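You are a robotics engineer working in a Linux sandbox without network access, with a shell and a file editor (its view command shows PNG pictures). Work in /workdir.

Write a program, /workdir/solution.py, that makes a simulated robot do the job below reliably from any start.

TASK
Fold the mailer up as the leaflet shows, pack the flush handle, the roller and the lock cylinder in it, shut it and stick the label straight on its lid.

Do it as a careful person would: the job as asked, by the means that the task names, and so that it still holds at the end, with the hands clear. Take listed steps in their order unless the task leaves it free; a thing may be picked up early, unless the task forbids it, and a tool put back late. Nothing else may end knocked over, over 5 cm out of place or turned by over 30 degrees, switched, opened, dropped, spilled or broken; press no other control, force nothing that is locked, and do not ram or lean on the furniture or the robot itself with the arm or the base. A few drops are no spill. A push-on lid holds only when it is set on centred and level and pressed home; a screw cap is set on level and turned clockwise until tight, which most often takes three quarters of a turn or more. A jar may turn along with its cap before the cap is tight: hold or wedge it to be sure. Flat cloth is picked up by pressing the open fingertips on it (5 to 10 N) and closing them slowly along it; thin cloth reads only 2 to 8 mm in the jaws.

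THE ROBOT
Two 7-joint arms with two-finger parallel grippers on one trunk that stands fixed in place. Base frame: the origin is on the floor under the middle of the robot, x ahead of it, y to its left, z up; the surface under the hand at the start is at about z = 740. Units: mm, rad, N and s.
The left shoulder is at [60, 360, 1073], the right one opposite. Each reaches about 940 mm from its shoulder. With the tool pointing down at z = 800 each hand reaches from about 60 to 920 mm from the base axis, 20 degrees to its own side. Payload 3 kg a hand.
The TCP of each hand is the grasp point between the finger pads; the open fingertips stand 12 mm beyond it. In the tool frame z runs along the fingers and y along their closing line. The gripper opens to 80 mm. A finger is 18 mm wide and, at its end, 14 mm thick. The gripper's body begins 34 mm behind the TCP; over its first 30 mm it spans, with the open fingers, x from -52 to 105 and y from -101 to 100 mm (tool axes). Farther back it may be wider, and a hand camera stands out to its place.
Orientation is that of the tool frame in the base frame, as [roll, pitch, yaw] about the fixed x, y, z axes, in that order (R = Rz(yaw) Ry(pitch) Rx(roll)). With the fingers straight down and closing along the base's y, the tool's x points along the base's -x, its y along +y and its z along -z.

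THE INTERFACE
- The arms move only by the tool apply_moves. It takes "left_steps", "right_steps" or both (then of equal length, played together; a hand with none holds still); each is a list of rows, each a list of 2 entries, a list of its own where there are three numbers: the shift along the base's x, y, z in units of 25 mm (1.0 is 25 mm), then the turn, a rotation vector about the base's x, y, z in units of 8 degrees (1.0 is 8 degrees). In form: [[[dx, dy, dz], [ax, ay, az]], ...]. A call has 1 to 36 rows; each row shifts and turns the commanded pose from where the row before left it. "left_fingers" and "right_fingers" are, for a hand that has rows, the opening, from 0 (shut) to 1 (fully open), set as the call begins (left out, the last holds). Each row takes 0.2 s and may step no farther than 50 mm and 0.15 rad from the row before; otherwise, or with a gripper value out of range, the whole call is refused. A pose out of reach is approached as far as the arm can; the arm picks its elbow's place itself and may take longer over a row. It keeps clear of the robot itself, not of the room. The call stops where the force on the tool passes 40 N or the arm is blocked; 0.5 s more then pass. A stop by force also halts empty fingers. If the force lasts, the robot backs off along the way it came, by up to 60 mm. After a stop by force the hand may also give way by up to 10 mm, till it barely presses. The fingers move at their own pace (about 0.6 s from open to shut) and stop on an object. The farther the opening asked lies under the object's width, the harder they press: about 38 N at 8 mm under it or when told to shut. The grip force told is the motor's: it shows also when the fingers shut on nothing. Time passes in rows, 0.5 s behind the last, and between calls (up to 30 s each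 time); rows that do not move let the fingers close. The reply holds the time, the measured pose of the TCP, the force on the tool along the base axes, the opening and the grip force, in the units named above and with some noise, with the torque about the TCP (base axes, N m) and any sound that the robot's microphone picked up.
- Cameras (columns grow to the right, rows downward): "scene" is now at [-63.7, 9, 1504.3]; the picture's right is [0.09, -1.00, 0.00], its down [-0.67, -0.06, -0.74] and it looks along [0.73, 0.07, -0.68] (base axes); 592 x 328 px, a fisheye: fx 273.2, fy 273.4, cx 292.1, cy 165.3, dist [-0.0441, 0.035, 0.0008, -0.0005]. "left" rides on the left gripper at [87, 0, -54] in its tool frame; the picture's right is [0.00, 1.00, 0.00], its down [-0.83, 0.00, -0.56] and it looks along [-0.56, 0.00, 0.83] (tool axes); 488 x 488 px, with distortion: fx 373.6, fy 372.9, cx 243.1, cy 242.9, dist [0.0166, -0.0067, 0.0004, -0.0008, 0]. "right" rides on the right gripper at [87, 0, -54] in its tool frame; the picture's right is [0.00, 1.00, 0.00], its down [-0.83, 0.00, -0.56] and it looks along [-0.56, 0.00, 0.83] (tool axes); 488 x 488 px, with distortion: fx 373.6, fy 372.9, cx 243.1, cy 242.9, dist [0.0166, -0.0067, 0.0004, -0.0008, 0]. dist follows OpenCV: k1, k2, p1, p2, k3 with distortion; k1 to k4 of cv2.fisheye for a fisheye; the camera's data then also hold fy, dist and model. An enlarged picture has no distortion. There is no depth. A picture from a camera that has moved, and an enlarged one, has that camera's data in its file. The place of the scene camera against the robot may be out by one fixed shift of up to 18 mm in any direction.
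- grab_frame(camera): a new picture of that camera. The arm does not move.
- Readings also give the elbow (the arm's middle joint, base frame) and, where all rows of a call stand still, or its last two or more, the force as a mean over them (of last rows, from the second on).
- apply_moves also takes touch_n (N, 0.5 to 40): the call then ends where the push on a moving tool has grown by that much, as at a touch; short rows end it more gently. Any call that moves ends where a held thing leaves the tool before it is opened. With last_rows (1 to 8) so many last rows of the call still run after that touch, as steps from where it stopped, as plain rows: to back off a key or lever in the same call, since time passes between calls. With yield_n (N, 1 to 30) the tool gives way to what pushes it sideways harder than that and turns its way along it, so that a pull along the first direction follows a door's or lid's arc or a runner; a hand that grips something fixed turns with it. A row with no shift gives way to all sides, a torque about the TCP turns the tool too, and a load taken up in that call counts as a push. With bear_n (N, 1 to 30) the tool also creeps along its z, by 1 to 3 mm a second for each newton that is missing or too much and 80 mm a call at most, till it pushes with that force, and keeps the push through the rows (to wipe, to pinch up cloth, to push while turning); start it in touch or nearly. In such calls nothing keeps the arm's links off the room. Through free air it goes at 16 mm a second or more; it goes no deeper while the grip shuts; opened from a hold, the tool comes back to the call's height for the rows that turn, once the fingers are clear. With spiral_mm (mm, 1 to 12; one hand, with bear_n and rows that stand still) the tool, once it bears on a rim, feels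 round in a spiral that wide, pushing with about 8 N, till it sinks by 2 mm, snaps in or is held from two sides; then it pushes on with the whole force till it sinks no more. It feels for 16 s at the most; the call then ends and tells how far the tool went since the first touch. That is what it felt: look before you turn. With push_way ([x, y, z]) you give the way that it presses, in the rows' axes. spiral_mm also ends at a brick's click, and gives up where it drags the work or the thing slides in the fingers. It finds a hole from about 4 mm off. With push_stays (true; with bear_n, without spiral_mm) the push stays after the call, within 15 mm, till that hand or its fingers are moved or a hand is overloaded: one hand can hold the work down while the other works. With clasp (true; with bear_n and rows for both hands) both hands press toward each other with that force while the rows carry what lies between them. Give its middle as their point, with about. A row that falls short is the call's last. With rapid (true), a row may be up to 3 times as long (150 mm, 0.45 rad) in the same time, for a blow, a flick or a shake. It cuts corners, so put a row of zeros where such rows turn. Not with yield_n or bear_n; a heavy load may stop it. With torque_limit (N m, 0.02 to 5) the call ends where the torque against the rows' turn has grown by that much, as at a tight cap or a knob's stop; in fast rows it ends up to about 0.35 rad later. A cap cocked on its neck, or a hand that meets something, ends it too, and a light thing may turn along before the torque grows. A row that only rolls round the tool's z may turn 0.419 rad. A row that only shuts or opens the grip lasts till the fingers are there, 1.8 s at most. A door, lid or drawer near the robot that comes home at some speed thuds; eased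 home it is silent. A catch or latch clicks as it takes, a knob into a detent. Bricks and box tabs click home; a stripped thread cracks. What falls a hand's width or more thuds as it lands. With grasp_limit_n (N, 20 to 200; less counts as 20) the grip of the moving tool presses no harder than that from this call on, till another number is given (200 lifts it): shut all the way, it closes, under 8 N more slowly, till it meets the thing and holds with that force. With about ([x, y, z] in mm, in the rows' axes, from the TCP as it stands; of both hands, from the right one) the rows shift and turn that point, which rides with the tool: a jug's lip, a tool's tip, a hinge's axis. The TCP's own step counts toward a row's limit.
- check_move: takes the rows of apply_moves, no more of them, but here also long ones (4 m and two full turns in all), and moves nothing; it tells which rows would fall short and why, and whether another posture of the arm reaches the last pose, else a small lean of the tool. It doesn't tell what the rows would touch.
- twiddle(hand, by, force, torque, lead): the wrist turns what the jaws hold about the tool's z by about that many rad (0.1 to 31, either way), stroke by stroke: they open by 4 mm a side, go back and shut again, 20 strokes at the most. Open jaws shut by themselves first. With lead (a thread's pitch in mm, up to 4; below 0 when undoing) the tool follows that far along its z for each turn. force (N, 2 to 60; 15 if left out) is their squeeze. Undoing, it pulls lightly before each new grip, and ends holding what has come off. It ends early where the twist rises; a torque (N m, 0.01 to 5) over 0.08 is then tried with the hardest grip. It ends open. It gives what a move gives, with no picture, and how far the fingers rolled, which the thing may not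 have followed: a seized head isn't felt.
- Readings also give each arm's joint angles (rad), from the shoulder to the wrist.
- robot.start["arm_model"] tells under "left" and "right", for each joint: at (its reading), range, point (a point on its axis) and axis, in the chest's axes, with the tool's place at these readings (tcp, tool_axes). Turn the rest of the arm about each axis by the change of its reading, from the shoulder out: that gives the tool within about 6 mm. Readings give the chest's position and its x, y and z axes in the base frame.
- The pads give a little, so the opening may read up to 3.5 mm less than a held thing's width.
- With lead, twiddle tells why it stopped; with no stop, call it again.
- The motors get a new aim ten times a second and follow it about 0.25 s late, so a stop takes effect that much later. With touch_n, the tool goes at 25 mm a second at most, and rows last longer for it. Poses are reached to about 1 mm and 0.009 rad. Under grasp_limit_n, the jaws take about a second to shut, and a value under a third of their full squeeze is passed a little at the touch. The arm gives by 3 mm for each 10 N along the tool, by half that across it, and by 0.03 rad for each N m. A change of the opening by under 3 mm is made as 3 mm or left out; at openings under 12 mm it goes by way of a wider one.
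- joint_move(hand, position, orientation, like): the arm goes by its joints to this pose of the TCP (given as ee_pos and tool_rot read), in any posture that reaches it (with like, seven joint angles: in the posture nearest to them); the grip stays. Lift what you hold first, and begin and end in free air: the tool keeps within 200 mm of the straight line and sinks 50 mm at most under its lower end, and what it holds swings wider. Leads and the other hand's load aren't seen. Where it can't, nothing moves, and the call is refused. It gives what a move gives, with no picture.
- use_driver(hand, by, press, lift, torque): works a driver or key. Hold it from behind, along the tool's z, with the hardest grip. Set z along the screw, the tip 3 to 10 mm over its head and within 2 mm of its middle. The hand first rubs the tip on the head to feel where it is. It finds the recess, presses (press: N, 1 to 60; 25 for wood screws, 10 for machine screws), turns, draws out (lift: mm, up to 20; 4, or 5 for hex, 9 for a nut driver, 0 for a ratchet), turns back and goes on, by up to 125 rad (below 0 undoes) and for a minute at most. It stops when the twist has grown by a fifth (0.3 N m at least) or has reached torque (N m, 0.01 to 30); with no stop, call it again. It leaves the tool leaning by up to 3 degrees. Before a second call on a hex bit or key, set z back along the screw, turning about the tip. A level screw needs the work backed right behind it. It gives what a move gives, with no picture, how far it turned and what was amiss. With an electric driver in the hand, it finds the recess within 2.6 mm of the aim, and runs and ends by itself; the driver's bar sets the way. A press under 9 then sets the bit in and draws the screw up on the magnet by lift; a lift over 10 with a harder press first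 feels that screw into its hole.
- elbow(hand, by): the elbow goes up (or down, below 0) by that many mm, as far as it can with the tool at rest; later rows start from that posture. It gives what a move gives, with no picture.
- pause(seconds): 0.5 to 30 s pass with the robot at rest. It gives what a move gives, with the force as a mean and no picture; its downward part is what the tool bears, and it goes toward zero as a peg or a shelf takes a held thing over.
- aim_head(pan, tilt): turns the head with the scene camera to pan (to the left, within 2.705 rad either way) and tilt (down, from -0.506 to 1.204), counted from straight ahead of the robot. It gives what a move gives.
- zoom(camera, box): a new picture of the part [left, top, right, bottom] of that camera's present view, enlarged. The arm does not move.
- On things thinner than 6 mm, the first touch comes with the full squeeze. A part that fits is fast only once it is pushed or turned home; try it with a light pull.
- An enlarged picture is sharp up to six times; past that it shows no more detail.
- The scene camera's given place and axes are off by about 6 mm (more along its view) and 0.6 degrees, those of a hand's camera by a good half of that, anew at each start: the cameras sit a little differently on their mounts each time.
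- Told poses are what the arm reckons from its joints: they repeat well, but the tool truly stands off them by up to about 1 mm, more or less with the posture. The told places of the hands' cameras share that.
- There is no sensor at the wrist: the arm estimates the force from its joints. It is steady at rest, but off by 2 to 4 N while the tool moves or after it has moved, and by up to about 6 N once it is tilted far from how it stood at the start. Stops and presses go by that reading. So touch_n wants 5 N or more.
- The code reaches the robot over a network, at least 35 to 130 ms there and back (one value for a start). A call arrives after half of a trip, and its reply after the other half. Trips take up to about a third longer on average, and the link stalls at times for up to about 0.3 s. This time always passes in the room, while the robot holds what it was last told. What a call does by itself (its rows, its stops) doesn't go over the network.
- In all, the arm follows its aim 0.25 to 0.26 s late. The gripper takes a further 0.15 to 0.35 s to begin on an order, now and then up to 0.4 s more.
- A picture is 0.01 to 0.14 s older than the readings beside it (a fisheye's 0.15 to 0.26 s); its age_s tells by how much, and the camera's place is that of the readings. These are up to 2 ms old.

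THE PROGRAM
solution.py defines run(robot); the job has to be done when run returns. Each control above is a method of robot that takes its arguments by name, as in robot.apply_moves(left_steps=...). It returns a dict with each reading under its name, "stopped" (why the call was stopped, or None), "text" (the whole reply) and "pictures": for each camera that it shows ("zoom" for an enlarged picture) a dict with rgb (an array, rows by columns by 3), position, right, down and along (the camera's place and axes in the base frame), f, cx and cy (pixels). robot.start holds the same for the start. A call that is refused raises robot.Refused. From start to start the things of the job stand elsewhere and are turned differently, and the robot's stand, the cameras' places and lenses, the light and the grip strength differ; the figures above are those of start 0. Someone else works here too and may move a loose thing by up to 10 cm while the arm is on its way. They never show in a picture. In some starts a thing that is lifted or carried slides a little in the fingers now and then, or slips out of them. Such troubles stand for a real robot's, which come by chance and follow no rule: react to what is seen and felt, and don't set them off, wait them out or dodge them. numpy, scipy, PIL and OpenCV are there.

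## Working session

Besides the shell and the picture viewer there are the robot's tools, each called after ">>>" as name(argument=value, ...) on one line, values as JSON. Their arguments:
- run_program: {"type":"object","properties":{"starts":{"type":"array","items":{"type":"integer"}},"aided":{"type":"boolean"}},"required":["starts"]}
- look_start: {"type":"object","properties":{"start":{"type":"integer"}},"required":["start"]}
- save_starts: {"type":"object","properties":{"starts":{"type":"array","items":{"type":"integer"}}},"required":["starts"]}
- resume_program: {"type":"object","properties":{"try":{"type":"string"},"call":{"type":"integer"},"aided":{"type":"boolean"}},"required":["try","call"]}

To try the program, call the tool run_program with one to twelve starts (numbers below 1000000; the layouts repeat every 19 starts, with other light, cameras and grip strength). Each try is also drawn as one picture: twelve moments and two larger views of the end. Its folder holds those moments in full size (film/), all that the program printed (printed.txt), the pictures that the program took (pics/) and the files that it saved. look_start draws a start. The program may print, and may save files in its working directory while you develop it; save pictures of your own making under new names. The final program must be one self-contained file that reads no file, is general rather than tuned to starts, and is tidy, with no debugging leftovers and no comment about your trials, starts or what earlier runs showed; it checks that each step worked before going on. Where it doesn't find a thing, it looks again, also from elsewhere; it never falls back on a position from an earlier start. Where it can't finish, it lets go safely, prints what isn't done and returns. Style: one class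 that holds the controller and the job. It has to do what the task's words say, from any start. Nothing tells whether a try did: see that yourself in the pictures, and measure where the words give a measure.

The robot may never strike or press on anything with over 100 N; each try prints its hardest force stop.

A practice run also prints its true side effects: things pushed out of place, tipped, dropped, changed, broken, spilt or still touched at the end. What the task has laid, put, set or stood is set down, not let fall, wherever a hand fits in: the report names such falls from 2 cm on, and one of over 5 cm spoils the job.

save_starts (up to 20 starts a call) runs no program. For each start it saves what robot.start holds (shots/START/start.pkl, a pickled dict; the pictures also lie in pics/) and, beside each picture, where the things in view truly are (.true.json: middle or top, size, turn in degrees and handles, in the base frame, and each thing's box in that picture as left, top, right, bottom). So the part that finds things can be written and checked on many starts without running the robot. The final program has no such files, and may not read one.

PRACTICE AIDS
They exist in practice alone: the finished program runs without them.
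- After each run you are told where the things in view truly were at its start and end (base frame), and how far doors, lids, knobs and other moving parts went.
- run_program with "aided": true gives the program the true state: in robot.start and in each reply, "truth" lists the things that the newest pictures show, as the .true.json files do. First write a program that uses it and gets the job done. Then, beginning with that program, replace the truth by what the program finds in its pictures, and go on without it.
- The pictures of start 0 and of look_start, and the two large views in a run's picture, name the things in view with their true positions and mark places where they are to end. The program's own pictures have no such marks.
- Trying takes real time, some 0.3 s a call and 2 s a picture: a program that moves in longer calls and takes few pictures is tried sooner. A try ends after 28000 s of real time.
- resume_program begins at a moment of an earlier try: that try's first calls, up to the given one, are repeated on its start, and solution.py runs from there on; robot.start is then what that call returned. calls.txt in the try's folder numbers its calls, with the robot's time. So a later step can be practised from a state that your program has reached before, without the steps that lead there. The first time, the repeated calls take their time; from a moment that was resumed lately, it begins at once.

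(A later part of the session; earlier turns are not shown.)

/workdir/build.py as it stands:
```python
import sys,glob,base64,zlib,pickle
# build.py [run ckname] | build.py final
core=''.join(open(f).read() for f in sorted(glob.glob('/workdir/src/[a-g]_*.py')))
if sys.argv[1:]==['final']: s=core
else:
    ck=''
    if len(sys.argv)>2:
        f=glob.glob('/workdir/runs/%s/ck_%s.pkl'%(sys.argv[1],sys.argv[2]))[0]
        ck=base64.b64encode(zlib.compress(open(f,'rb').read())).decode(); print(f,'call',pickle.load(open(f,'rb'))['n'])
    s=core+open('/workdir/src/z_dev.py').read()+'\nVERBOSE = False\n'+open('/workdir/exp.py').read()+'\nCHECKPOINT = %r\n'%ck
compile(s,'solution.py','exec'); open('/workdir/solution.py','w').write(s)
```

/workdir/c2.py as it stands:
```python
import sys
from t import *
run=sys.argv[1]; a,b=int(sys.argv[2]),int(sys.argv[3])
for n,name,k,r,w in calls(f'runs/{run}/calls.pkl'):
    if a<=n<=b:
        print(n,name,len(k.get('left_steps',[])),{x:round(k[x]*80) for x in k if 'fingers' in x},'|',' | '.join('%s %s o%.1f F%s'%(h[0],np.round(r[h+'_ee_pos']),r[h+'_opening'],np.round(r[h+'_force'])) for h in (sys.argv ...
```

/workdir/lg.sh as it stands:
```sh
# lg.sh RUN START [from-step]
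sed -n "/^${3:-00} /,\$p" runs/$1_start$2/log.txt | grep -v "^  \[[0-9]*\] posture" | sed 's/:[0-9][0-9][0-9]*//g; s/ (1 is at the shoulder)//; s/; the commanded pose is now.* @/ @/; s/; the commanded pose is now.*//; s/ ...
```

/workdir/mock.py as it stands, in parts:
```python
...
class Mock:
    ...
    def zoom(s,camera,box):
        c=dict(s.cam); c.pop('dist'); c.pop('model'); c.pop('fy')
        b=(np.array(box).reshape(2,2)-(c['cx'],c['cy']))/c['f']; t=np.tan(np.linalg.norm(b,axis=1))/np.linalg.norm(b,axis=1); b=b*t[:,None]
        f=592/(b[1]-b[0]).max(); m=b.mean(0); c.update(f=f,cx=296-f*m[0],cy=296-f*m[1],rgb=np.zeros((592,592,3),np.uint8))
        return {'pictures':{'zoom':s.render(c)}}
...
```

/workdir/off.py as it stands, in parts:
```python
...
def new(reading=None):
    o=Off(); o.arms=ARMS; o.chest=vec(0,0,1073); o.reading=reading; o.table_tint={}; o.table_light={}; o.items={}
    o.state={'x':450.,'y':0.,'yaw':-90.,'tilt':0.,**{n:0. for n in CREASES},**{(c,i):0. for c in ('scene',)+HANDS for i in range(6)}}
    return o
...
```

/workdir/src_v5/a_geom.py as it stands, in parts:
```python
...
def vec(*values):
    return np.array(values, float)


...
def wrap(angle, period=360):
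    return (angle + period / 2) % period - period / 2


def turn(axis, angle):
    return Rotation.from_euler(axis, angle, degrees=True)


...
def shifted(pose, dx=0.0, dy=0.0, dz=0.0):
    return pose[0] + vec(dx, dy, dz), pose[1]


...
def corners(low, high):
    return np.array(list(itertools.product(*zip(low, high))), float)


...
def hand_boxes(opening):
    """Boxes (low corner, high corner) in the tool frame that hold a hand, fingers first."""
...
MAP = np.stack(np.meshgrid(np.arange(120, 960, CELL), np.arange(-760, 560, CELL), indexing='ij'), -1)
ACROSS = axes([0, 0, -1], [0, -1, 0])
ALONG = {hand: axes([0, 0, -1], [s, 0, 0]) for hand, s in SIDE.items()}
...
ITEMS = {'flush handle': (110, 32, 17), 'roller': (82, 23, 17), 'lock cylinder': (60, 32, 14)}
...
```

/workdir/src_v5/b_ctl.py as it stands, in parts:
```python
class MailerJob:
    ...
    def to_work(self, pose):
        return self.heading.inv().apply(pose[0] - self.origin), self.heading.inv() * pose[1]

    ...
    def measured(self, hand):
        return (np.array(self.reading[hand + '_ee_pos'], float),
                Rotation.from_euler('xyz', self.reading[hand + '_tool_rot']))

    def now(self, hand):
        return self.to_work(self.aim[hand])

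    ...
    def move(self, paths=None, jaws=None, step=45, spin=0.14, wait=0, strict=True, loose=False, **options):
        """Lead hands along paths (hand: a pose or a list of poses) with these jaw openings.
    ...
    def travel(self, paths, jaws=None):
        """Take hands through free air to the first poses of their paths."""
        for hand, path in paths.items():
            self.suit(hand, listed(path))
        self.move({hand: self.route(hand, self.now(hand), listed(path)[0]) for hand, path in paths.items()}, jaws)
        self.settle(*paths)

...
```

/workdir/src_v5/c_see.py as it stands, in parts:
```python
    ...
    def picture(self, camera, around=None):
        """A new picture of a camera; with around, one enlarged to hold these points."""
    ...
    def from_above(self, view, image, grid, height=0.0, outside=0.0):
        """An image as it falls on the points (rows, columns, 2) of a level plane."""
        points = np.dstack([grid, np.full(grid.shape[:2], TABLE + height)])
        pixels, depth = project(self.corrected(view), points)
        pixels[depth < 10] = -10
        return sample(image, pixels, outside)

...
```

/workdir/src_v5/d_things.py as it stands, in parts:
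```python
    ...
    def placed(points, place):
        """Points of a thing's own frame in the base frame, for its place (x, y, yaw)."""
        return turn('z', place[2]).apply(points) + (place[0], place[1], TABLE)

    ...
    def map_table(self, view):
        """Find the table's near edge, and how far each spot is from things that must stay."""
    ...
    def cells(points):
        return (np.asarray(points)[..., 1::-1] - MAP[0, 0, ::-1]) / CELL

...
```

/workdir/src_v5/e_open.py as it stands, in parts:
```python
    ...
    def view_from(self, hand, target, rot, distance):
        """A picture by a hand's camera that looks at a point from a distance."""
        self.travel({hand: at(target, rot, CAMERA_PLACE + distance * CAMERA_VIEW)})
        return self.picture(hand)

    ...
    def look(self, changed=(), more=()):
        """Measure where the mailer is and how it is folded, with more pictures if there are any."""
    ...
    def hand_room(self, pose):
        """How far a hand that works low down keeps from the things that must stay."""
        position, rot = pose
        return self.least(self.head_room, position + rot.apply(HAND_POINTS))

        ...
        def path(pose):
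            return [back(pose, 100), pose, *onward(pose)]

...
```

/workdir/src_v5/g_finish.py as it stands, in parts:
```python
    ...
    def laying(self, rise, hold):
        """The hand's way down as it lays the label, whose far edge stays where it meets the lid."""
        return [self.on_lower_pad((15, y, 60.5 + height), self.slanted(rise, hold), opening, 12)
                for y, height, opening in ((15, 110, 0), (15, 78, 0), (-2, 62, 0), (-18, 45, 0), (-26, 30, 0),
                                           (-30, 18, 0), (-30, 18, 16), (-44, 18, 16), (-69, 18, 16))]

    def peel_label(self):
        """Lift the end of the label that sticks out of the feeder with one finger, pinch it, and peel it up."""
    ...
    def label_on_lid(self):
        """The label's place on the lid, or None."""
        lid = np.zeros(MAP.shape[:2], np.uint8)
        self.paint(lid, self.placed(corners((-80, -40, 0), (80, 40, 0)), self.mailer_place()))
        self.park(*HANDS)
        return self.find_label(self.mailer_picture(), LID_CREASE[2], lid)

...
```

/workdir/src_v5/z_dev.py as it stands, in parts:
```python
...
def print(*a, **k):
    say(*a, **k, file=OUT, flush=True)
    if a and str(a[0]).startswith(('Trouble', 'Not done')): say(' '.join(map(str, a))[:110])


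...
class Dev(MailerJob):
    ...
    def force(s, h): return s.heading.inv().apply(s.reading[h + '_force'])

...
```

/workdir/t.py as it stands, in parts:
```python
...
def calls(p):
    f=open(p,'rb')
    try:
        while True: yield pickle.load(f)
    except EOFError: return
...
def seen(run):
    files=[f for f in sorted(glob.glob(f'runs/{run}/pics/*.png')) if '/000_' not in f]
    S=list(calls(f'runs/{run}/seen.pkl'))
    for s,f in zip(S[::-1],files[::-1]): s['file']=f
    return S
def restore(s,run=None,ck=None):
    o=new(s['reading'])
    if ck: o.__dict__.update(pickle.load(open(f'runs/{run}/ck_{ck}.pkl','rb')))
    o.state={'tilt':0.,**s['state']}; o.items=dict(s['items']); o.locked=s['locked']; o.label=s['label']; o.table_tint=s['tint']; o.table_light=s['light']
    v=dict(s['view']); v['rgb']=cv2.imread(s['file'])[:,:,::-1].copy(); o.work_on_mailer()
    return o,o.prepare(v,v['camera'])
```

View /workdir/runs/098_start1112/film.png

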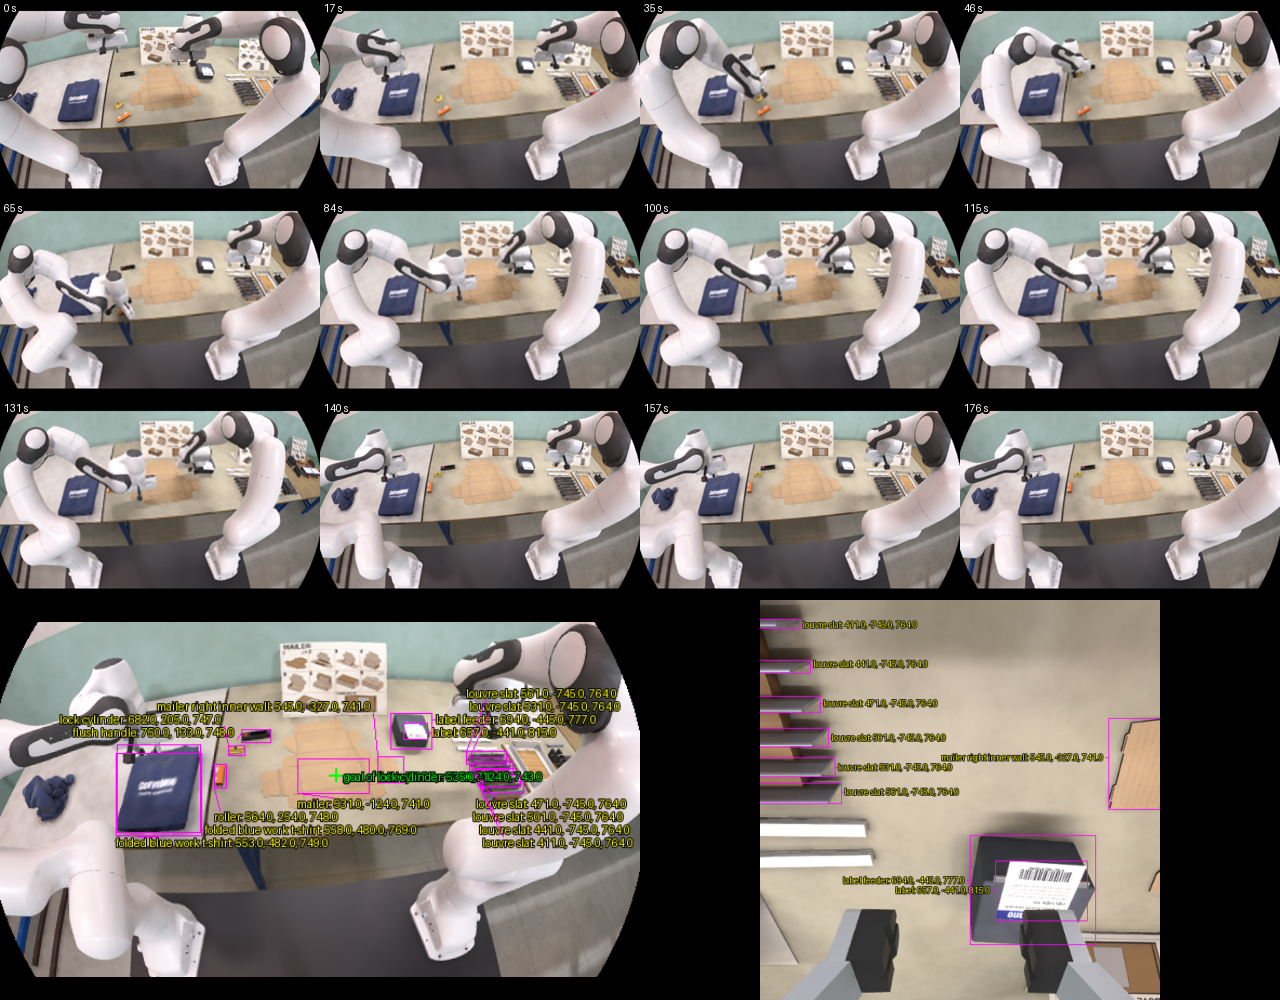

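```bash
cd /workdir && cat > f1.py <<'EOF'
from t import *
ims=[]
for run in sys.argv[1:]:
    S=seen(run)
    s=[s for s in S if 'find_things' in s['where'] and s['view']['camera']=='scene' and s['view'].get('model')=='fisheye'][0]
    o,v=restore(s,run,'01'); T={}
    for q in S[:12]: T.update(q['truth'])
    o.items={n:vec(*T[n]['centre'][:2],T[n]['yaw']) for n in ITEMS}
    o.map_table(v)
    im=o.from_above(v,v['rgb'],MAP)[:,:,::-1].copy(); K=3
    im=cv2.resize(im,None,fx=K,fy=K,interpolation=cv2.INTER_CUBIC)
    m=cv2.resize(np.uint8(o.head_room>0),None,fx=K,fy=K,interpolation=cv2.INTER_NEAREST)
    cv2.drawContours(im,cv2.findContours(m,cv2.RETR_LIST,cv2.CHAIN_APPROX_NONE)[0],-1,(0,255,0),1)
    f=T['label feeder']; print(run,f.get('size'),f['centre'],T['label']['centre'],o.label)
    def poly(p,c): cv2.polylines(im,[cv2.convexHull(np.int32((o.cells(p)+.5)*K))],True,c,1)
    poly(o.placed(corners((-60,-59,0),(60,59,0)),(*f['centre'][:2],f['yaw'])),(0,0,255))
    for n,name,k,r,w in calls(f'runs/{run}/calls.pkl'):
        if r['stopped'] and 'slide' in w:
            o.reading=r; p,R=o.measured('right')
            for b in hand_boxes(0)[4:8]: poly(p+R.apply(corners(*b)),(255,0,0))
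            print(n,p,o.hand_room((p,R))); break
    ims.append(im[::-1,::-1][:,330:])
cv2.imwrite('v.png',np.hstack(ims))
EOF
python3 f1.py 098_start1112 098_start401; python3 c2.py 098_start401 80 84; python3 c2.py 098_start632 66 70;  W=260 sh lg.sh 098 632 01 | sed '/^02 /,$d' | tail -n +23
```

```text
098_start1112 [120.0, 118.0, 75.0] [694.0, -445.0, 777.0] [656.0, -441.0, 815.0] [ 656.56 -438.31  263.84]
65 [ 615.4 -294.5  765.4] 6.131249904632568
098_start401 [120.0, 118.0, 75.0] [682.0, -454.0, 777.0] [644.0, -455.0, 815.0] [ 640.17 -452.48  270.99]
83 [ 535.  -304.   752.7] 60.204071044921875
80 apply_moves 3 {} | l [343. -19. 762.] o0.0 F[ 1. -0.  1.]  slide_blank:1364 < make_room:1121
81 apply_moves 3 {} | l [343. -19. 753.] o0.0 F[-0.  0.  0.]  slide_blank:1365 < make_room:1121
82 apply_moves 2 {} | l [348. -22. 753.] o0.0 F[-0. -0.  0.]  slide_blank:1366 < make_room:1121
83 apply_moves 19 {} | l [364.  26. 753.] o0.0 F[0. 0. 1.] stopped in row 8 (right hand): the force on the to slide_blank:1367 < make_room:1121
84 apply_moves 3 {} | l [364.  24. 754.] o0.0 F[ 1. -0. -0.]  get_clear:1959
66 apply_moves 3 {} | l [335. 139. 762.] o0.0 F[0. 1. 1.]  slide_blank:1364 < make_room:1121
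67 apply_moves 3 {} | l [335. 139. 754.] o0.0 F[ 1. -0. -0.]  slide_blank:1365 < make_room:1121
68 apply_moves 2 {} | l [337. 134. 754.] o0.0 F[0. 0. 0.]  slide_blank:1366 < make_room:1121
69 apply_moves 22 {} | l [343. 138. 754.] o0.0 F[-0.  1.  1.] stopped in row 4 (right hand): the force on the to slide_blank:1367 < make_room:1121
70 apply_moves 3 {} | l [344. 138. 754.] o0.0 F[ 0. -0. -0.]  get_clear:1959
  [82] suit right 0.45 True [ 368. -232.  812.] suit < <genexpr> < slide_blank < make_room
  [84] suit left 0.53 True [342. 145. 812.] slide_blank
  [85] suit right 0.45 True [ 368. -232.  812.] slide_blank
  [86] ease right 0.44 [ 0.3  0.   0.1  2.9 -0.   0.2 -0.8] travel < slide_blank < make_room
  [91] STOP stopped in row 8 (right hand): the force on the tool passed its limit at 40 N (the reading @ slide_blank < make_room
        l p[-203.  -37.   13.] e[-31.2  31.2   0. ] F[ 0. -0. -1.] o0.0 q[ 0.6  0.4  0.   2.7  0.1  0.1 -3. ] | r p[136. 104.  13.] e[-31.2  30.9  -0.6] F[ 0. -1.  2.] o0.0 q[ 0.4  0.4  0.   2.7 -0.1  0.1 -0.8]
  [91] raised at slide_blank < make_room
Trouble in making room: stopped in row 8 (right hand): the force on the tool passed its limit at 40 N (the readings are from after the stop)
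  [98] look 0.94 moved[37.  20.2 -1.5] err[-0.1  1.5  0.6]  
  [99] label 75.0 [ 474.7 -418.4  299.7] ([473.0, -422.0, 815.0], -61.0, 0, 'rel 50') mine 50.1
  edge 228.0 start [ 388.9  -23.5 -110.4] stage [ 452.    0. -100.] work [452.   0. -90.] 9
  [104] look 0.94 moved[ 0.1 -1.5 -0.6] err[-0.   1.4  0.5]  
  cages 9 [(8, {'left': ((-1, -1), 0), 'right': ((1, 1), 90)}), (6, {'left': ((-1, -1), 0), 'right': ((1, 1), 90)})]
  [121] look 0.92 moved[-4.  2. -1.] err[0.6 0.3 0. ]  
  [122] look 0.94 moved[-0.6 -0.3 -0. ] err[ 0.4  0.5 -0. ]  
```

View /workdir/v.png

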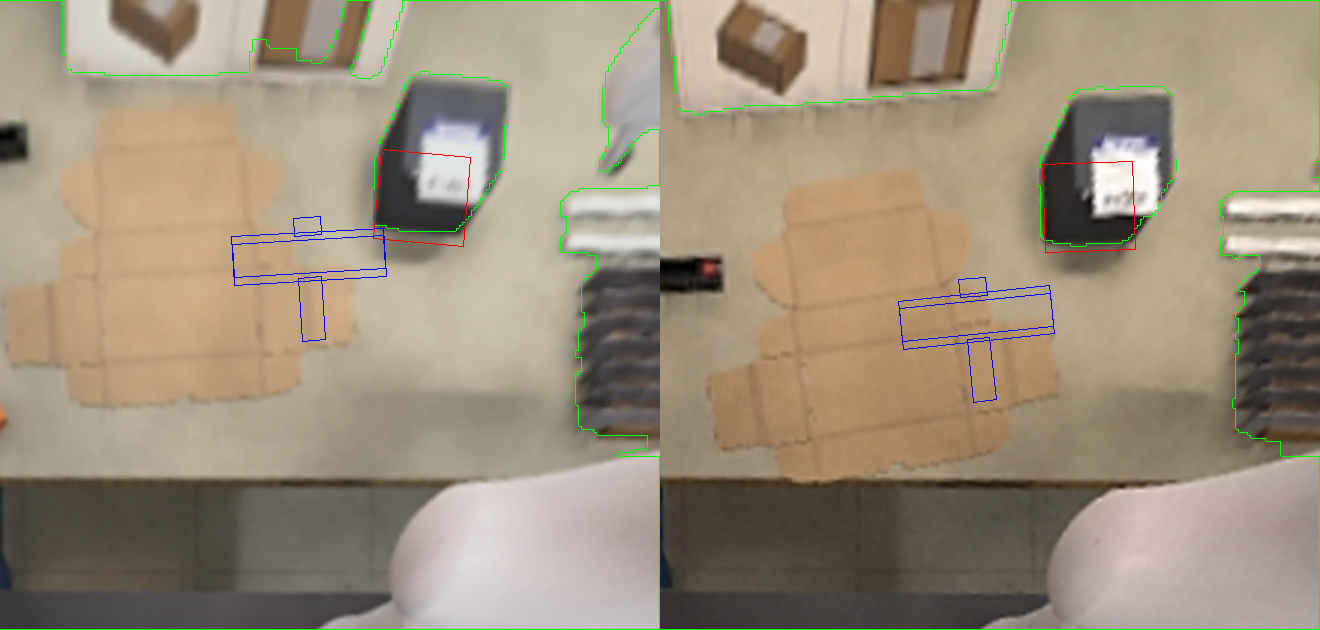

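```bash
cd /workdir; python3 c2.py 098_start2112 567 588 right; python3 c2.py 098_start1974 509 536 right; python3 c2.py 098_start1229 490 520 right; ls runs/098_start2112/pics | tail -n 60 | grep png | tr '\n' ' '; cat mont.py
```

```text
567 joint_move 0 {} | r [ 480. -426.  980.] o80.0 F[ 0. -0.  1.]  swing:446 < park_in:452 < park_in:2059 < suit:549
570 apply_moves 15 {'right_fingers': 56} | r [ 318. -438.  854.] o55.9 F[-1. -1.  3.]  travel:558 < peel_label:1858 < put_label_on:1890
571 apply_moves 5 {} | r [ 332. -406.  826.] o55.9 F[ 1. -0.  3.]  peel_label:1859 < put_label_on:1890
572 apply_moves 6 {} | r [ 334. -406.  841.] o56.2 F[-1.  0.  3.]  peel_label:1860 < put_label_on:1890
573 apply_moves 3 {'right_fingers': 44} | r [ 332. -406.  842.] o44.5 F[-3. -2.  4.]  peel_label:1862 < put_label_on:1890
574 apply_moves 4 {'right_fingers': 30} | r [ 327. -406.  840.] o30.4 F[ 0. -1.  2.]  peel_label:1862 < put_label_on:1890
575 apply_moves 4 {'right_fingers': 14} | r [ 321. -407.  837.] o14.5 F[ 1. -3.  2.]  peel_label:1862 < put_label_on:1890
576 apply_moves 5 {'right_fingers': 0} | r [ 324. -407.  839.] o0.8 F[ 9.  0. 13.]  peel_label:1864 < put_label_on:1890
577 apply_moves 18 {'right_fingers': 0} | r [ 350. -405.  924.] o0.4 F[ 0. -2.  2.]  peel_label:1865 < put_label_on:1890
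579 apply_moves 15 {} | r [ 480. -426.  980.] o0.4 F[ 1. -2.  1.]  park:566 < suit:548 < suit:2063 < travel:557
580 joint_move 0 {} | r [ 480. -426.  980.] o0.4 F[ 1. -0. -0.]  swing:446 < park_in:452 < park_in:2059 < suit:549
582 apply_moves 19 {} | r [477. -50. 917.] o0.4 F[-1. -1.  2.]  travel:558 < lay_label:1871 < lay_label:2127 < put
583 apply_moves 9 {} | r [477. -50. 886.] o0.4 F[-1. -1.  2.]  lay_label:1872 < lay_label:2127 < put_label_on:189
584 apply_moves 23 {} | r [433. -43. 826.] o0.4 F[ 1. -1.  1.]  lay_label:1874 < lay_label:2127 < put_label_on:189
585 apply_moves 4 {'right_fingers': 16} | r [439. -44. 830.] o16.3 F[ 0. -2.  3.]  lay_label:1875 < lay_label:2127 < put_label_on:189
586 apply_moves 11 {} | r [401. -39. 831.] o16.3 F[ 0. -2.  3.]  lay_label:1876 < lay_label:2127 < put_label_on:189
587 apply_moves 2 {} | r [400. -39. 881.] o16.3 F[ 0. -1.  2.]  lay_label:1877 < lay_label:2127 < put_label_on:189
588 apply_moves 18 {} | r [ 481. -425.  981.] o16.3 F[ 0. -0.  1.]  park:566 < label_on_lid:1883 < put_label_on:1893
509 joint_move 0 {} | r [ 480. -429.  980.] o80.1 F[ 1.  0. -1.]  swing:446 < park_in:452 < park_in:2059 < suit:549
512 apply_moves 14 {'right_fingers': 56} | r [ 438. -460.  861.] o55.9 F[-2. -1. -4.]  travel:558 < peel_label:1858 < put_label_on:1890
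513 apply_moves 5 {} | r [ 458. -433.  831.] o55.9 F[-2.  0. -3.]  peel_label:1859 < put_label_on:1890
514 apply_moves 6 {} | r [ 459. -432.  844.] o55.9 F[-2.  0. -4.]  peel_label:1860 < put_label_on:1890
515 apply_moves 3 {'right_fingers': 44} | r [ 457. -432.  843.] o43.9 F[-1. -2. -3.]  peel_label:1862 < put_label_on:1890
516 apply_moves 4 {'right_fingers': 30} | r [ 453. -434.  840.] o29.9 F[-2. -0. -2.]  peel_label:1862 < put_label_on:1890
517 apply_moves 4 {'right_fingers': 14} | r [ 447. -436.  835.] o14.0 F[-0.  1. -2.]  peel_label:1862 < put_label_on:1890
518 apply_moves 5 {'right_fingers': 0} | r [ 447. -435.  836.] o0.5 F[3. 1. 2.]  peel_label:1864 < put_label_on:1890
519 apply_moves 18 {'right_fingers': 0} | r [ 474. -427.  922.] o0.5 F[-1.  0. -4.]  peel_label:1865 < put_label_on:1890
521 apply_moves 15 {} | r [ 479. -426.  980.] o0.5 F[-1.  1. -3.]  park:566 < suit:548 < suit:2063 < travel:557
523 joint_move 0 {} | r [ 480. -428.  980.] o0.5 F[-0.  0. -1.]  swing:446 < <genexpr>:452 < park_in:452 < park_in:
525 joint_move 0 {} | r [ 480. -427.  980.] o0.5 F[-0.  0. -2.]  swing:446 < <genexpr>:452 < park_in:452 < park_in:
527 joint_move 0 {} | r [ 480. -428.  980.] o0.5 F[-0. -1. -2.]  swing:446 < <genexpr>:452 < park_in:452 < park_in:
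530 apply_moves 19 {} | r [413. -48. 919.] o0.5 F[-1. -2. -3.]  travel:558 < lay_label:1871 < lay_label:2127 < put
531 apply_moves 9 {} | r [413. -48. 887.] o0.5 F[-2. -1. -2.]  lay_label:1872 < lay_label:2127 < put_label_on:189
532 apply_moves 23 {} | r [368. -43. 827.] o0.5 F[ 0. -0. -1.]  lay_label:1874 < lay_label:2127 < put_label_on:189
533 apply_moves 4 {'right_fingers': 16} | r [373. -44. 831.] o16.4 F[-2. -1. -2.]  lay_label:1875 < lay_label:2127 < put_label_on:189
534 apply_moves 11 {} | r [335. -39. 832.] o16.4 F[-2.  1. -2.]  lay_label:1876 < lay_label:2127 < put_label_on:189
535 apply_moves 2 {} | r [335. -39. 881.] o16.4 F[-2. -1. -3.]  lay_label:1877 < lay_label:2127 < put_label_on:189
536 apply_moves 19 {} | r [ 480. -427.  979.] o16.4 F[ 0.  1. -1.]  park:566 < label_on_lid:1883 < put_label_on:1893
490 joint_move 0 {} | r [ 480. -426.  980.] o80.0 F[ 0. -1. -1.]  swing:446 < park_in:452 < park_in:2059 < suit:549
493 apply_moves 15 {'right_fingers': 56} | r [ 361. -443.  854.] o56.0 F[-0. -1. -1.]  travel:558 < peel_label:1858 < put_label_on:1890
494 apply_moves 5 {} | r [ 373. -430.  841.] o56.0 F[ 0. -1. -2.] stopped in row 5 (right hand): the force on the to peel_label:1859 < put_label_on:1890
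495 apply_moves 3 {} | r [ 372. -430.  842.] o56.0 F[ 1. -1. -2.]  get_clear:1959
496 apply_moves 15 {} | r [ 479. -426.  981.] o56.0 F[-1. -3. -3.]  park:566 < get_clear:1964
502 apply_moves 15 {'right_fingers': 56} | r [ 361. -444.  854.] o56.0 F[ 1.  0. -1.]  travel:558 < peel_label:1858 < put_label_on:1890
503 apply_moves 5 {} | r [ 384. -413.  830.] o56.0 F[-0. -2. -2.]  peel_label:1859 < put_label_on:1890
504 apply_moves 6 {} | r [ 386. -414.  843.] o56.0 F[-0. -1. -0.]  peel_label:1860 < put_label_on:1890
505 apply_moves 3 {'right_fingers': 44} | r [ 383. -414.  843.] o44.0 F[ 1. -1. -2.]  peel_label:1862 < put_label_on:1890
506 apply_moves 4 {'right_fingers': 30} | r [ 379. -414.  839.] o30.0 F[ 1. -2. -1.]  peel_label:1862 < put_label_on:1890
507 apply_moves 4 {'right_fingers': 14} | r [ 374. -413.  835.] o14.0 F[ 1. -2.  0.]  peel_label:1862 < put_label_on:1890
508 apply_moves 5 {'right_fingers': 0} | r [ 373. -413.  834.] o0.0 F[ 1. -1.  0.]  peel_label:1864 < put_label_on:1890
509 apply_moves 18 {'right_fingers': 0} | r [ 402. -415.  922.] o0.0 F[ 2. -0. -0.]  peel_label:1865 < put_label_on:1890
511 apply_moves 15 {} | r [ 479. -426.  980.] o0.0 F[ 0. -2. -1.]  park:566 < suit:548 < suit:2063 < travel:557
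512 joint_move 0 {} | r [ 480. -426.  980.] o0.0 F[-0. -2. -1.]  swing:446 < park_in:452 < park_in:2059 < suit:549
514 apply_moves 15 {} | r [457. -48. 918.] o0.0 F[ 1. -1. -1.]  travel:558 < lay_label:1871 < lay_label:2127 < put
515 apply_moves 9 {} | r [456. -49. 885.] o0.0 F[ 0. -2.  0.]  lay_label:1872 < lay_label:2127 < put_label_on:189
516 apply_moves 23 {} | r [412. -49. 825.] o0.0 F[-1. -2. -1.]  lay_label:1874 < lay_label:2127 < put_label_on:189
517 apply_moves 4 {'right_fingers': 16} | r [418. -50. 830.] o16.0 F[-0. -1. -1.]  lay_label:1875 < lay_label:2127 < put_label_on:189
518 apply_moves 11 {} | r [378. -49. 830.] o16.0 F[ 1. -2. -0.]  lay_label:1876 < lay_label:2127 < put_label_on:189
519 apply_moves 2 {} | r [379. -49. 880.] o16.0 F[ 0. -1. -1.]  lay_label:1877 < lay_label:2127 < put_label_on:189
520 apply_moves 15 {} | r [ 480. -427.  980.] o16.0 F[ 1. -1. -2.]  park:566 < label_on_lid:1883 < put_label_on:1893
646_zoom.png 647_zoom.png 648_zoom.png 651_right.png 656_right.png 660_right.png 663_zoom.png 664_zoom.png 665_zoom.png 668_right.png 672_right.png 676_right.png 680_zoom.png 681_zoom.png 682_zoom.png 685_right.png 689_right.png 693_right.png 696_zoom.png 697_zoom.png 698_zoom.png 701_right.png 705_right.png 709_right.png 712_zoom.png 713_zoom.png 714_zoom.png 717_right.png 721_right.png 725_right.png import cv2, numpy as np, sys
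def mont(files, out, cols=3, scale=1.0, rot=False):
    a=[cv2.imread(f) for f in files]
    if rot: a=[cv2.rotate(x,cv2.ROTATE_180) for x in a]
    a=[cv2.resize(x,None,fx=scale,fy=scale,interpolation=cv2.INTER_AREA if scale<1 else cv2.INTER_CUBIC) for x in a]
    for x,f in zip(a,files): cv2.putText(x,f.split('/')[-1][:-4],(3,14),cv2.FONT_HERSHEY_SIMPLEX,0.5,(0,255,255),1)
    h=max(x.shape[0] for x in a); w=max(x.shape[1] for x in a)
    a=[np.pad(x,((0,h-x.shape[0]),(0,w-x.shape[1]),(0,0))) for x in a]
    while len(a)%cols: a.append(a[0]*0)
    cv2.imwrite(out,np.vstack([np.hstack(a[i:i+cols]) for i in range(0,len(a),cols)]))
if __name__=='__main__':
    mont(sys.argv[4:],sys.argv[1],int(sys.argv[2]),abs(float(sys.argv[3])),float(sys.argv[3])<0)
```

View /workdir/runs/098_start2112/film.png

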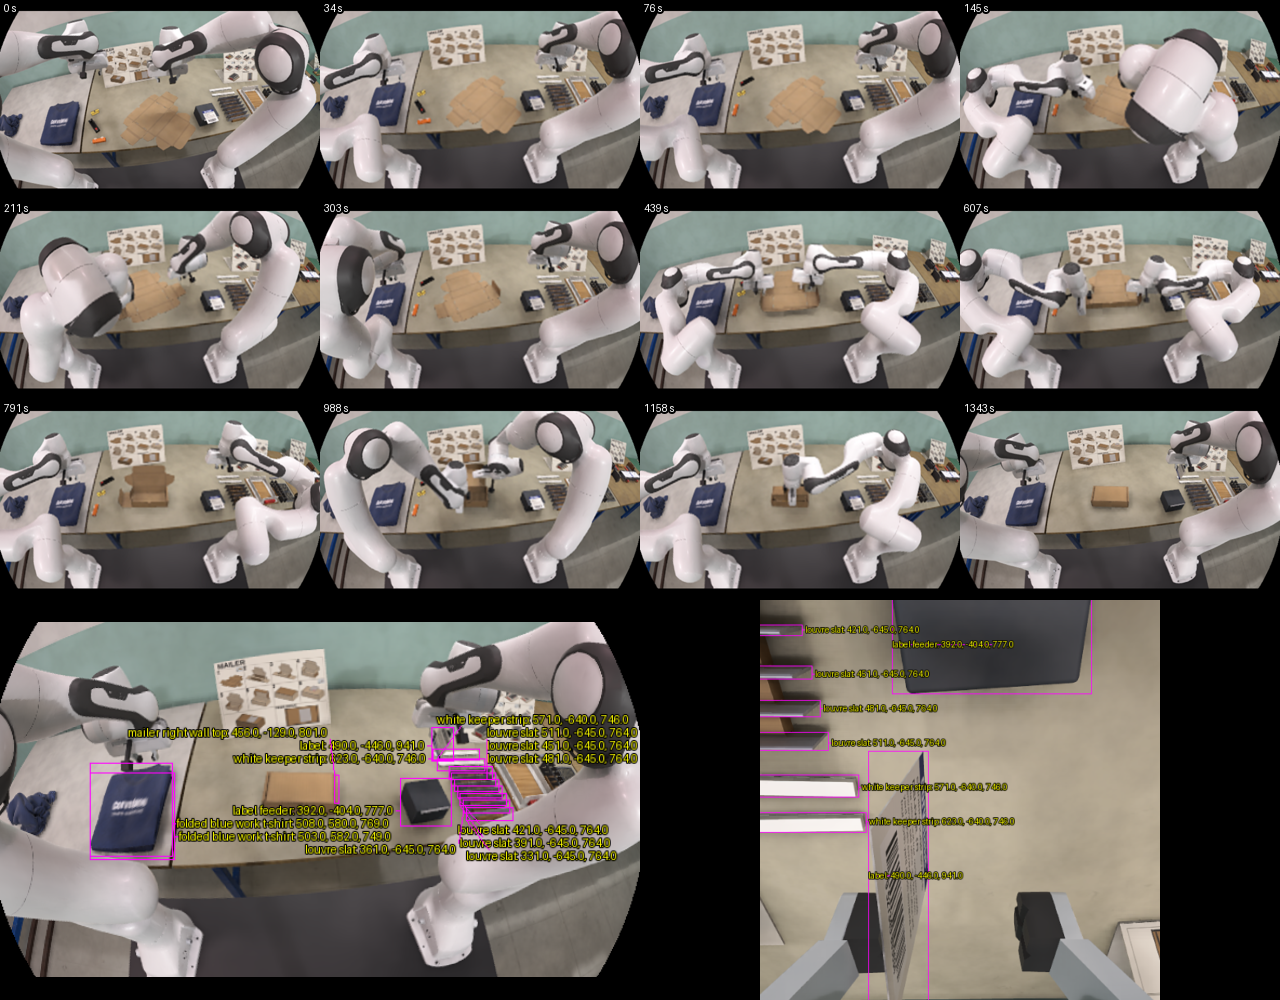

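```bash
cd /workdir && cat > f2.py <<'EOF'
from t import *
import re,os
for d in sorted(glob.glob('runs/09[238]_start*')):
    if not os.path.exists(d+'/log.txt'): continue
    log=open(d+'/log.txt').read()
    holds=re.findall(r'hold (\(.*\))',log)
    if not holds: continue
    C=list(calls(d+'/calls.pkl')); S=list(calls(d+'/seen.pkl'))
    peels=[c for c in C if c[4].startswith('peel_label') and c[2].get('right_fingers')==0 and len(c[2]['right_steps'])>10]
    for c,h in zip(peels,holds):
        n=c[0]; o=new(c[3]); p,R=o.measured('right')
        prev=[q for q in C if q[0]==n-1][0][3]; o2=new(prev); p0,R0=o2.measured('right')
        t0=[s for s in S if s['view']['n']<n and 'label' in s['truth']][-1]; L0=t0['truth']['label']
        est=t0['label']; 
        nx=[s for s in S if s['view']['n']>n]
        L=nx[0]['truth'].get('label') if nx else None
        F=turn('z',L0['yaw']).inv()
        lay=[q for q in C if q[0]>n and q[4].startswith('lay_label') and q[2].get('right_fingers')]
        up=np.sign(R.apply([0,1,0])[2])
        rise=np.degrees(np.arctan2(-F.apply(R.apply([0,0,1]))[2],F.apply(R.apply([0,0,1]))[1]))
        r2=None
        if lay:
            z=new(lay[0][3]).measured('right')[1].apply([0,0,1]); z=turn('z',nx[0]['state']['yaw']).inv().apply(z); r2=round(np.degrees(np.arctan2(-z[2],z[1])))
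        E=nx[1]['truth'].get('label') if len(nx)>1 else None
        print(d[5:],h,'rise %.0f lay %s'%(rise,r2),'grip',F.apply(p0-L0['centre']).round(1),'o',prev['right_opening'],c[3]['right_opening'],'F',np.round(F.apply(prev['right_force'])),'| in hand',L and F.apply(vec(*L['centre'])-p).round(0),L and (round(wrap(L['yaw']-L0['yaw'])),L['tilt']),'| end z',E and E['centre'][2])
EOF
python3 f2.py
```

```text
Traceback (most recent call last):
  File "/workdir/f2.py", line 12, in <module>
    prev=[q for q in C if q[0]==n-1][0][3]; o2=new(prev); p0,R0=o2.measured('right')
         ~~~~~~~~~~~~~~~~~~~~~~~~~~~^^^
IndexError: list index out of range
```

```bash
cd /workdir && sed -i 's/prev=\[q for q in C if q\[0\]==n-1\]\[0\]\[3\]/prev=[q for q in C if q[0]<n][-1][3]/; s/and len(c\[2\]\[.right_steps.\])>10/and 12<len(c[2]["right_steps"])<25/' f2.py && python3 f2.py
```

```text
092_start0 (45, -1) rise 68 lay None grip [ -3.  -29.5  23.3] o 0.4 0.4 F [-3.  2.  3.] | in hand None None | end z None
092_start12 (45, -1) rise 48 lay None grip [ -1.6 -34.4  20.1] o 0.5 0.4 F [-1.  7. 11.] | in hand None None | end z None
092_start3 (45, -1) rise 49 lay None grip [ -0.7 -33.   18.5] o 0.4 0.4 F [-1.  3.  8.] | in hand None None | end z None
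092_start5 (20, 1) rise 48 lay None grip [  0.1 -34.6  18.1] o 0.5 0.5 F [0. 0. 1.] | in hand None None | end z None
092_start7 (0, 1) rise 48 lay None grip [ -2.9 -35.5  20.4] o 0.3 0.3 F [-1.  4.  9.] | in hand None None | end z None
092_start9 (45, -1) rise 48 lay None grip [ -2.5 -34.3  19.4] o 0.4 0.4 F [2. 9. 9.] | in hand None None | end z None
093_start25 (45, -1) rise 48 lay 64 grip [ -1.8 -35.6  19.9] o 0.4 0.4 F [1. 1. 4.] | in hand [  2.  26. -34.] (0, 53) | end z 801.0
093_start30 (20, 1) rise 48 lay 58 grip [ -4.7 -34.6  20.5] o 0.3 0.3 F [1. 0. 4.] | in hand [  5.  26. -34.] (0, 53) | end z 800.0
093_start35 (0, -1) rise 48 lay 52 grip [ -2.7 -34.   19.9] o 0.3 0.3 F [-0.  3.  7.] | in hand [  3.  25. -34.] (1, 53) | end z 800.0
093_start36 (25, -1) rise 48 lay None grip [ -1.1 -32.9  19.8] o 0.4 0.4 F [0. 3. 4.] | in hand [  1.  26. -33.] (0, 53) | end z 942.0
093_start37 (0, 1) rise 48 lay 52 grip [ -2.6 -33.3  20. ] o 0.3 0.3 F [0. 5. 3.] | in hand [  3.  25. -33.] (0, 53) | end z 800.0
093_start38 (45, -1) rise 67 lay 58 grip [ -2.3 -26.4  25.1] o 4.5 0.3 F [-2. -1. 16.] | in hand [  4.  18. -51.] (-1, 71) | end z 800.0
093_start42 (0, 1) rise 48 lay 52 grip [ -2.2 -33.3  19.4] o 0.4 0.3 F [-2.  3.  3.] | in hand [  2.  25. -32.] (-1, 53) | end z 800.0
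093_start47 (45, -1) rise 48 lay 58 grip [ -3.1 -37.4  20.6] o 0.4 0.4 F [-0.  7. 12.] | in hand [  3.  29. -34.] (0, 53) | end z 800.0
093_start50 (45, -1) rise 48 lay 59 grip [ -0.9 -33.3  20.4] o 0.4 0.4 F [-3.  8. 10.] | in hand [  1.  26. -33.] (0, 53) | end z 800.0
098_start1229 (45, -1) rise 48 lay 52 grip [ -1.1 -32.5  18.6] o 0.0 0.0 F [1. 1. 0.] | in hand [   1.   -8. -108.] (-4, 1) | end z 814.0
098_start1229 (45, -1) rise 48 lay 52 grip [ -2.7 -32.2  19.4] o 0.4 0.4 F [ 1.  1. -1.] | in hand [  2.  24. -31.] (0, 54) | end z 947.0
098_start1478 (0, 1) rise 48 lay 52 grip [ -3.9 -34.1  21.6] o 0.4 0.4 F [-1.  3.  8.] | in hand [  3.  26. -35.] (0, 53) | end z 800.0
098_start1547 (0, 1) rise 48 lay 52 grip [ -2.7 -35.1  21. ] o 0.4 0.4 F [-0.  5.  8.] | in hand [  2.  27. -34.] (0, 53) | end z 800.0
098_start1819 (20, 1) rise 48 lay 64 grip [ -4.5 -32.2  21. ] o 0.3 0.3 F [0. 6. 4.] | in hand [  4.  26. -34.] (-1, 53) | end z 800.0
098_start191 (45, -1) rise 48 lay 64 grip [ -1.6 -35.   19.8] o 0.3 0.3 F [1. 6. 7.] | in hand [  2.  28. -33.] (-1, 53) | end z 801.0
098_start1974 (25, -1) rise 48 lay 52 grip [ -4.2 -33.3  20.5] o 0.5 0.5 F [-0.  3.  2.] | in hand [  5.  26. -33.] (-1, 53) | end z 943.0
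098_start2112 (45, -1) rise 58 lay 59 grip [ -2.  -30.4  23.7] o 0.8 0.4 F [ 0.  9. 13.] | in hand [  2.  21. -38.] (0, 62) | end z 949.0
098_start2289 (45, -1) rise 48 lay 64 grip [ -3.5 -36.   21.7] o 1.3 0.3 F [-4.  5.  9.] | in hand [  3.  27. -36.] (-1, 53) | end z 800.0
098_start401 (0, 1) rise 48 lay 52 grip [ -3.4 -39.8  22.7] o 1.2 0.4 F [-2.  3.  7.] | in hand [  4.  31. -40.] (-1, 53) | end z 800.0
098_start632 (20, 1) rise 49 lay 52 grip [ -2.2 -32.7  20.2] o 0.0 0.0 F [-0. -1.  2.] | in hand [   0.   16. -108.] (2, 0) | end z 815.0
098_start632 (20, 1) rise 48 lay 52 grip [ -1.2 -34.5  17.9] o 8.8 0.4 F [-1. -7.  2.] | in hand [  3.  28. -36.] (0, 53) | end z 940.0
098_start900 (0, 1) rise 48 lay 52 grip [ -1.  -36.4  21.4] o 0.4 0.2 F [-2.  5. 11.] | in hand [  1.  28. -35.] (0, 53) | end z 800.0
```

```bash
cd /workdir && cat > exp.py <<'EOF'
def script(j):
    j.label_on_lid()
    j.peel_label()
    j.picture('right')
    j.look()
    way = j.laying(52, j.hold)
    j.travel({'right': way})
    j.view_from('left', (15, 0, 75), turn('y', -40) * ALONG['left'], 340)
    def snap(tag):
        r = j.robot.zoom(camera='left', box=[144, 144, 344, 344]); t = j.robot.fresh.get('label')
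        print(tag, j.robot.n, t and (j.to_work((vec(*t['centre']), ACROSS))[0], t['tilt'], t.get('size')), j.force('right'))
    j.move({'right': way[1]}, step=10, wait=5); snap('1')
    for i in range(2, 6):
        j.move({'right': way[i]}, step=4, wait=2, loose=True); snap(i)
    j.move({'right': way[6]}, {'right': 16}, wait=3, loose=True); snap('open')
    for dy in (-5, -5, -5, -8, -16):
        j.move({'right': shifted(j.now('right'), dy=dy)}, step=4, loose=True); snap(dy)
    j.move({'right': shifted(j.now('right'), dz=50)}); snap('up')
EOF
python3 build.py 098_start1974 21
```

```text
/workdir/runs/098_start1974/ck_21.pkl call 506
```

>>> resume_program(try="098_start1974", call=506, aided=true)

```text
start 1974: the program ran to its end; ended at 1128 s after 60 calls; force stops 1, the hardest at 40 N; side effects: sp label is still touched; picture: runs/099_start1974/film.png
truly, at the start (base frame, mm): mailer middle [392.0, -113.0, 741.0], turned -82.0 degrees; flush handle middle [463.0, 198.0, 748.0], turned 80.0 degrees; mailer inside top [396.0, -113.0, 743.0], turned -82.0 degrees; roller middle [356.0, 238.0, 748.0], turned 171.0 degrees; lock cylinder middle [331.0, 166.0, 747.0], turned -86.0 degrees; label middle [480.0, -429.0, 815.0], turned -72.0 degrees; mailer right lid wing middle [578.0, -207.0, 741.0], turned to 0.0 degrees (shut 90.0, open 0.0); mailer right back ear middle [494.0, -230.0, 741.0], turned to 0.0 degrees (shut 90.0, open 0.0); label feeder middle [517.0, -417.0, 777.0], turned -72.0 degrees; mailer right wall top middle [416.0, -283.0, 741.0], turned to 0.0 degrees (shut 90.0, open 0.0); mailer right outer wall middle [411.0, -250.0, 741.0], turned to 0.0 degrees (shut 90.0, open 0.0); mailer right inner wall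 middle [420.0, -314.0, 741.0], turned to 0.0 degrees (shut 90.0, open 0.0); mailer lid middle [560.0, -89.0, 741.0], turned to -0.0 degrees (shut 90.0, open 0.0); mailer back wall middle [477.0, -101.0, 741.0], turned to -0.0 degrees (shut 90.0, open 0.0); mailer left lid wing middle [544.0, 28.0, 741.0], turned to 0.0 degrees (shut 90.0, open 0.0); mailer tuck flap middle [640.0, -78.0, 741.0], turned to -0.0 degrees (shut 90.0, open 0.0)
truly, at the end (base frame, mm): mailer middle [406.0, -27.0, 741.0], turned -96.0 degrees; label middle [351.0, -41.0, 842.0], turned -97.0 degrees; mailer lid middle [406.0, -27.0, 798.0], turned to 91.4 degrees (shut 90.0, open 0.0); mailer front wall middle [349.0, -20.0, 771.0], turned to 89.5 degrees (shut 90.0, open 0.0); mailer tuck flap middle [352.0, -21.0, 770.0], turned to 88.1 degrees (shut 90.0, open 0.0); mailer right wall top middle [394.0, -131.0, 801.0], turned to 85.5 degrees (shut 90.0, open 0.0); mailer right front ear middle [363.0, -128.0, 770.0], turned to 89.5 degrees (shut 90.0, open 0.0); mailer right lid wing middle [396.0, -123.0, 777.0], turned to 90.1 degrees (shut 90.0, open 0.0); mailer right inner wall middle [395.0, -127.0, 772.0], turned to 93.8 degrees (shut 90.0, open 0.0); mailer right outer wall middle [394.0, -135.0, 771.0], turned to 89.5 degrees (shut 90.0, open 0.0); mailer left wall top middle [417.0, 78.0, 801.0], turned to 87.3 degrees (shut 90.0, open 0.0); mailer back wall middle [461.0, -33.0, 771.0], turned to 90.9 degrees (shut 90.0, open 0.0); mailer left front ear middle [386.0, 81.0, 770.0], turned to 89.5 degrees (shut 90.0, open 0.0); mailer left lid wing middle [417.0, 70.0, 777.0], turned to 90.0 degrees (shut 90.0, open 0.0); mailer left inner wall middle [417.0, 74.0, 772.0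], turned to 92.0 degrees (shut 90.0, open 0.0); mailer left outer wall middle [418.0, 81.0, 771.0], turned to 89.5 degrees (shut 90.0, open 0.0)
truly, parts that move: mailer right lid wing turns from 90 (shut) to 0 (open) degrees: 0 at the start, 0 to 151.7 on the way, 90.1 at the end; mailer right back ear turns from 90 (shut) to 0 (open) degrees: 0 at the start, 0 to 148.4 on the way, 89.5 at the end; mailer right wall top turns from 90 (shut) to 0 (open) degrees: 0 at the start, 0 to 87.9 on the way, 85.5 at the end; mailer right outer wall turns from 90 (shut) to 0 (open) degrees: 0 at the start, -6.2 to 90.6 on the way, 89.5 at the end; mailer right inner wall turns from 90 (shut) to 0 (open) degrees: 0 at the start, 0 to 154.3 on the way, 93.8 at the end; mailer lid turns from 90 (shut) to 0 (open) degrees: -0 at the start, -90 to 91.5 on the way, 91.4 at the end; mailer back wall turns from 90 (shut) to 0 (open) degrees: -0 at the start, -0 to 91.3 on the way, 90.9 at the end; mailer left lid wing turns from 90 (shut) to 0 (open) degrees: 0 at the start, -7.2 to 151.4 on the way, 90 at the end
```

```bash
cd /workdir; cut -c1-220 runs/099_start1974/log.txt; ls runs/099_start1974/pics/*.png | tail -20 | xargs -n1 basename | tr '\n' ' '; python3 mont.py v.png 4 0.6 $(ls runs/099_start1974/pics/*_zoom.png | tail -12)
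```

```text
  [507] label 60.5 None (array([389.5, 116.6,  75. ]), -72.0, 0, 'rel 24') 
  [508] label 75.0 [ 480.4 -426.2  287.4] ([480.0, -429.0, 815.0], -72.0, 0, 'rel 24') mine 23.6
  [509] posture right 3 off 0.02
  [521] look 0.71 moved[-0.1  2.2  0.2] err[-0.3  0.3 -0.3]  
  [523] REFUSED joint_move it found no way there; nothing moved
  [525] REFUSED joint_move it found no way there; nothing moved
  [527] REFUSED joint_move it found no way there; nothing moved
  [528] REFUSED joint_move it found no way there; nothing moved
  [528] posture right 5 off 3.93
  [529] unreachable right: row 4, 5, 6, 7, 8, 9, 10, 11, 12, 13, 14 (row 4: joint 3, 7 at its end (1 is at the shoulder); short by 7.0 mm
  [530] REFUSED joint_move it found no way there; nothing moved
  [532] REFUSED joint_move it found no way there; nothing moved
  [534] REFUSED joint_move it found no way there; nothing moved
  [535] REFUSED joint_move it found no way there; nothing moved
  [535] posture right 4 off 4.19
  [536] unreachable right: row 4, 5, 6, 7, 8, 9, 10, 11, 12, 13, 14 (row 4: joint 3, 7 at its end (1 is at the shoulder); short by 7.0 mm
  [537] posture right 0 off 0.00
  [538] suit right -2.88 True [412. -48. 919.] suit:2064 < travel:557
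1 544 (array([ 20.9,  31.8, 112. ]), 57, [76.0, 90.0, 0.0]) [ 0.2 -0.9 -1. ]
2 546 (array([20.6, 16.7, 98. ]), 54, [76.0, 90.0, 0.0]) [ 0.9 -0.4 -1.9]
3 548 (array([20.6,  7.6, 89. ]), 37, [76.0, 90.0, 0.0]) [ 1.2 -1.8 -1.7]
4 550 (array([20.1,  2.5, 82. ]), 25, [76.0, 90.0, 0.0]) [ 1.7 -1.4 -0.9]
5 552 (array([20.4, -0.4, 75. ]), 11, [76.0, 90.0, 0.0]) [ 0.7 -0.5 -2.2]
open 554 (array([20. ,  3.5, 76. ]), 18, [76.0, 90.0, 0.0]) [ 0.6 -0.  -1.8]
-5 556 (array([20.6, -1.4, 75. ]), 18, [76.0, 90.0, 0.0]) [ 0.9 -0.2 -1.8]
-5 558 (array([20.1, -6.5, 75. ]), 18, [76.0, 90.0, 0.0]) [ 0.4 -0.5 -3.7]
-5 560 (array([ 20.6, -11.5,  75. ]), 18, [76.0, 90.0, 0.0]) [ 0.5  0.6 -2.4]
-8 562 (array([ 20.5, -19.5,  75. ]), 18, [76.0, 90.0, 0.0]) [ 0.3 -1.4 -3.5]
-16 564 (array([ 20.3, -35.7,  75. ]), 19, [76.0, 90.0, 0.0]) [-0.1 -0.5 -2.4]
up 566 (array([ 20.1, -52.8, 102. ]), 56, [76.0, 90.0, 0.0]) [ 1.3 -1.6 -2.9]
end @566 t=1128
562_zoom.png 563_zoom.png 564_zoom.png 576_right.png 577_zoom.png 599_left.png 601_zoom.png 603_zoom.png 605_zoom.png 607_zoom.png 609_zoom.png 611_zoom.png 613_zoom.png 615_zoom.png 617_zoom.png 619_zoom.png 621_zoom.png 623_zoom.png 
```

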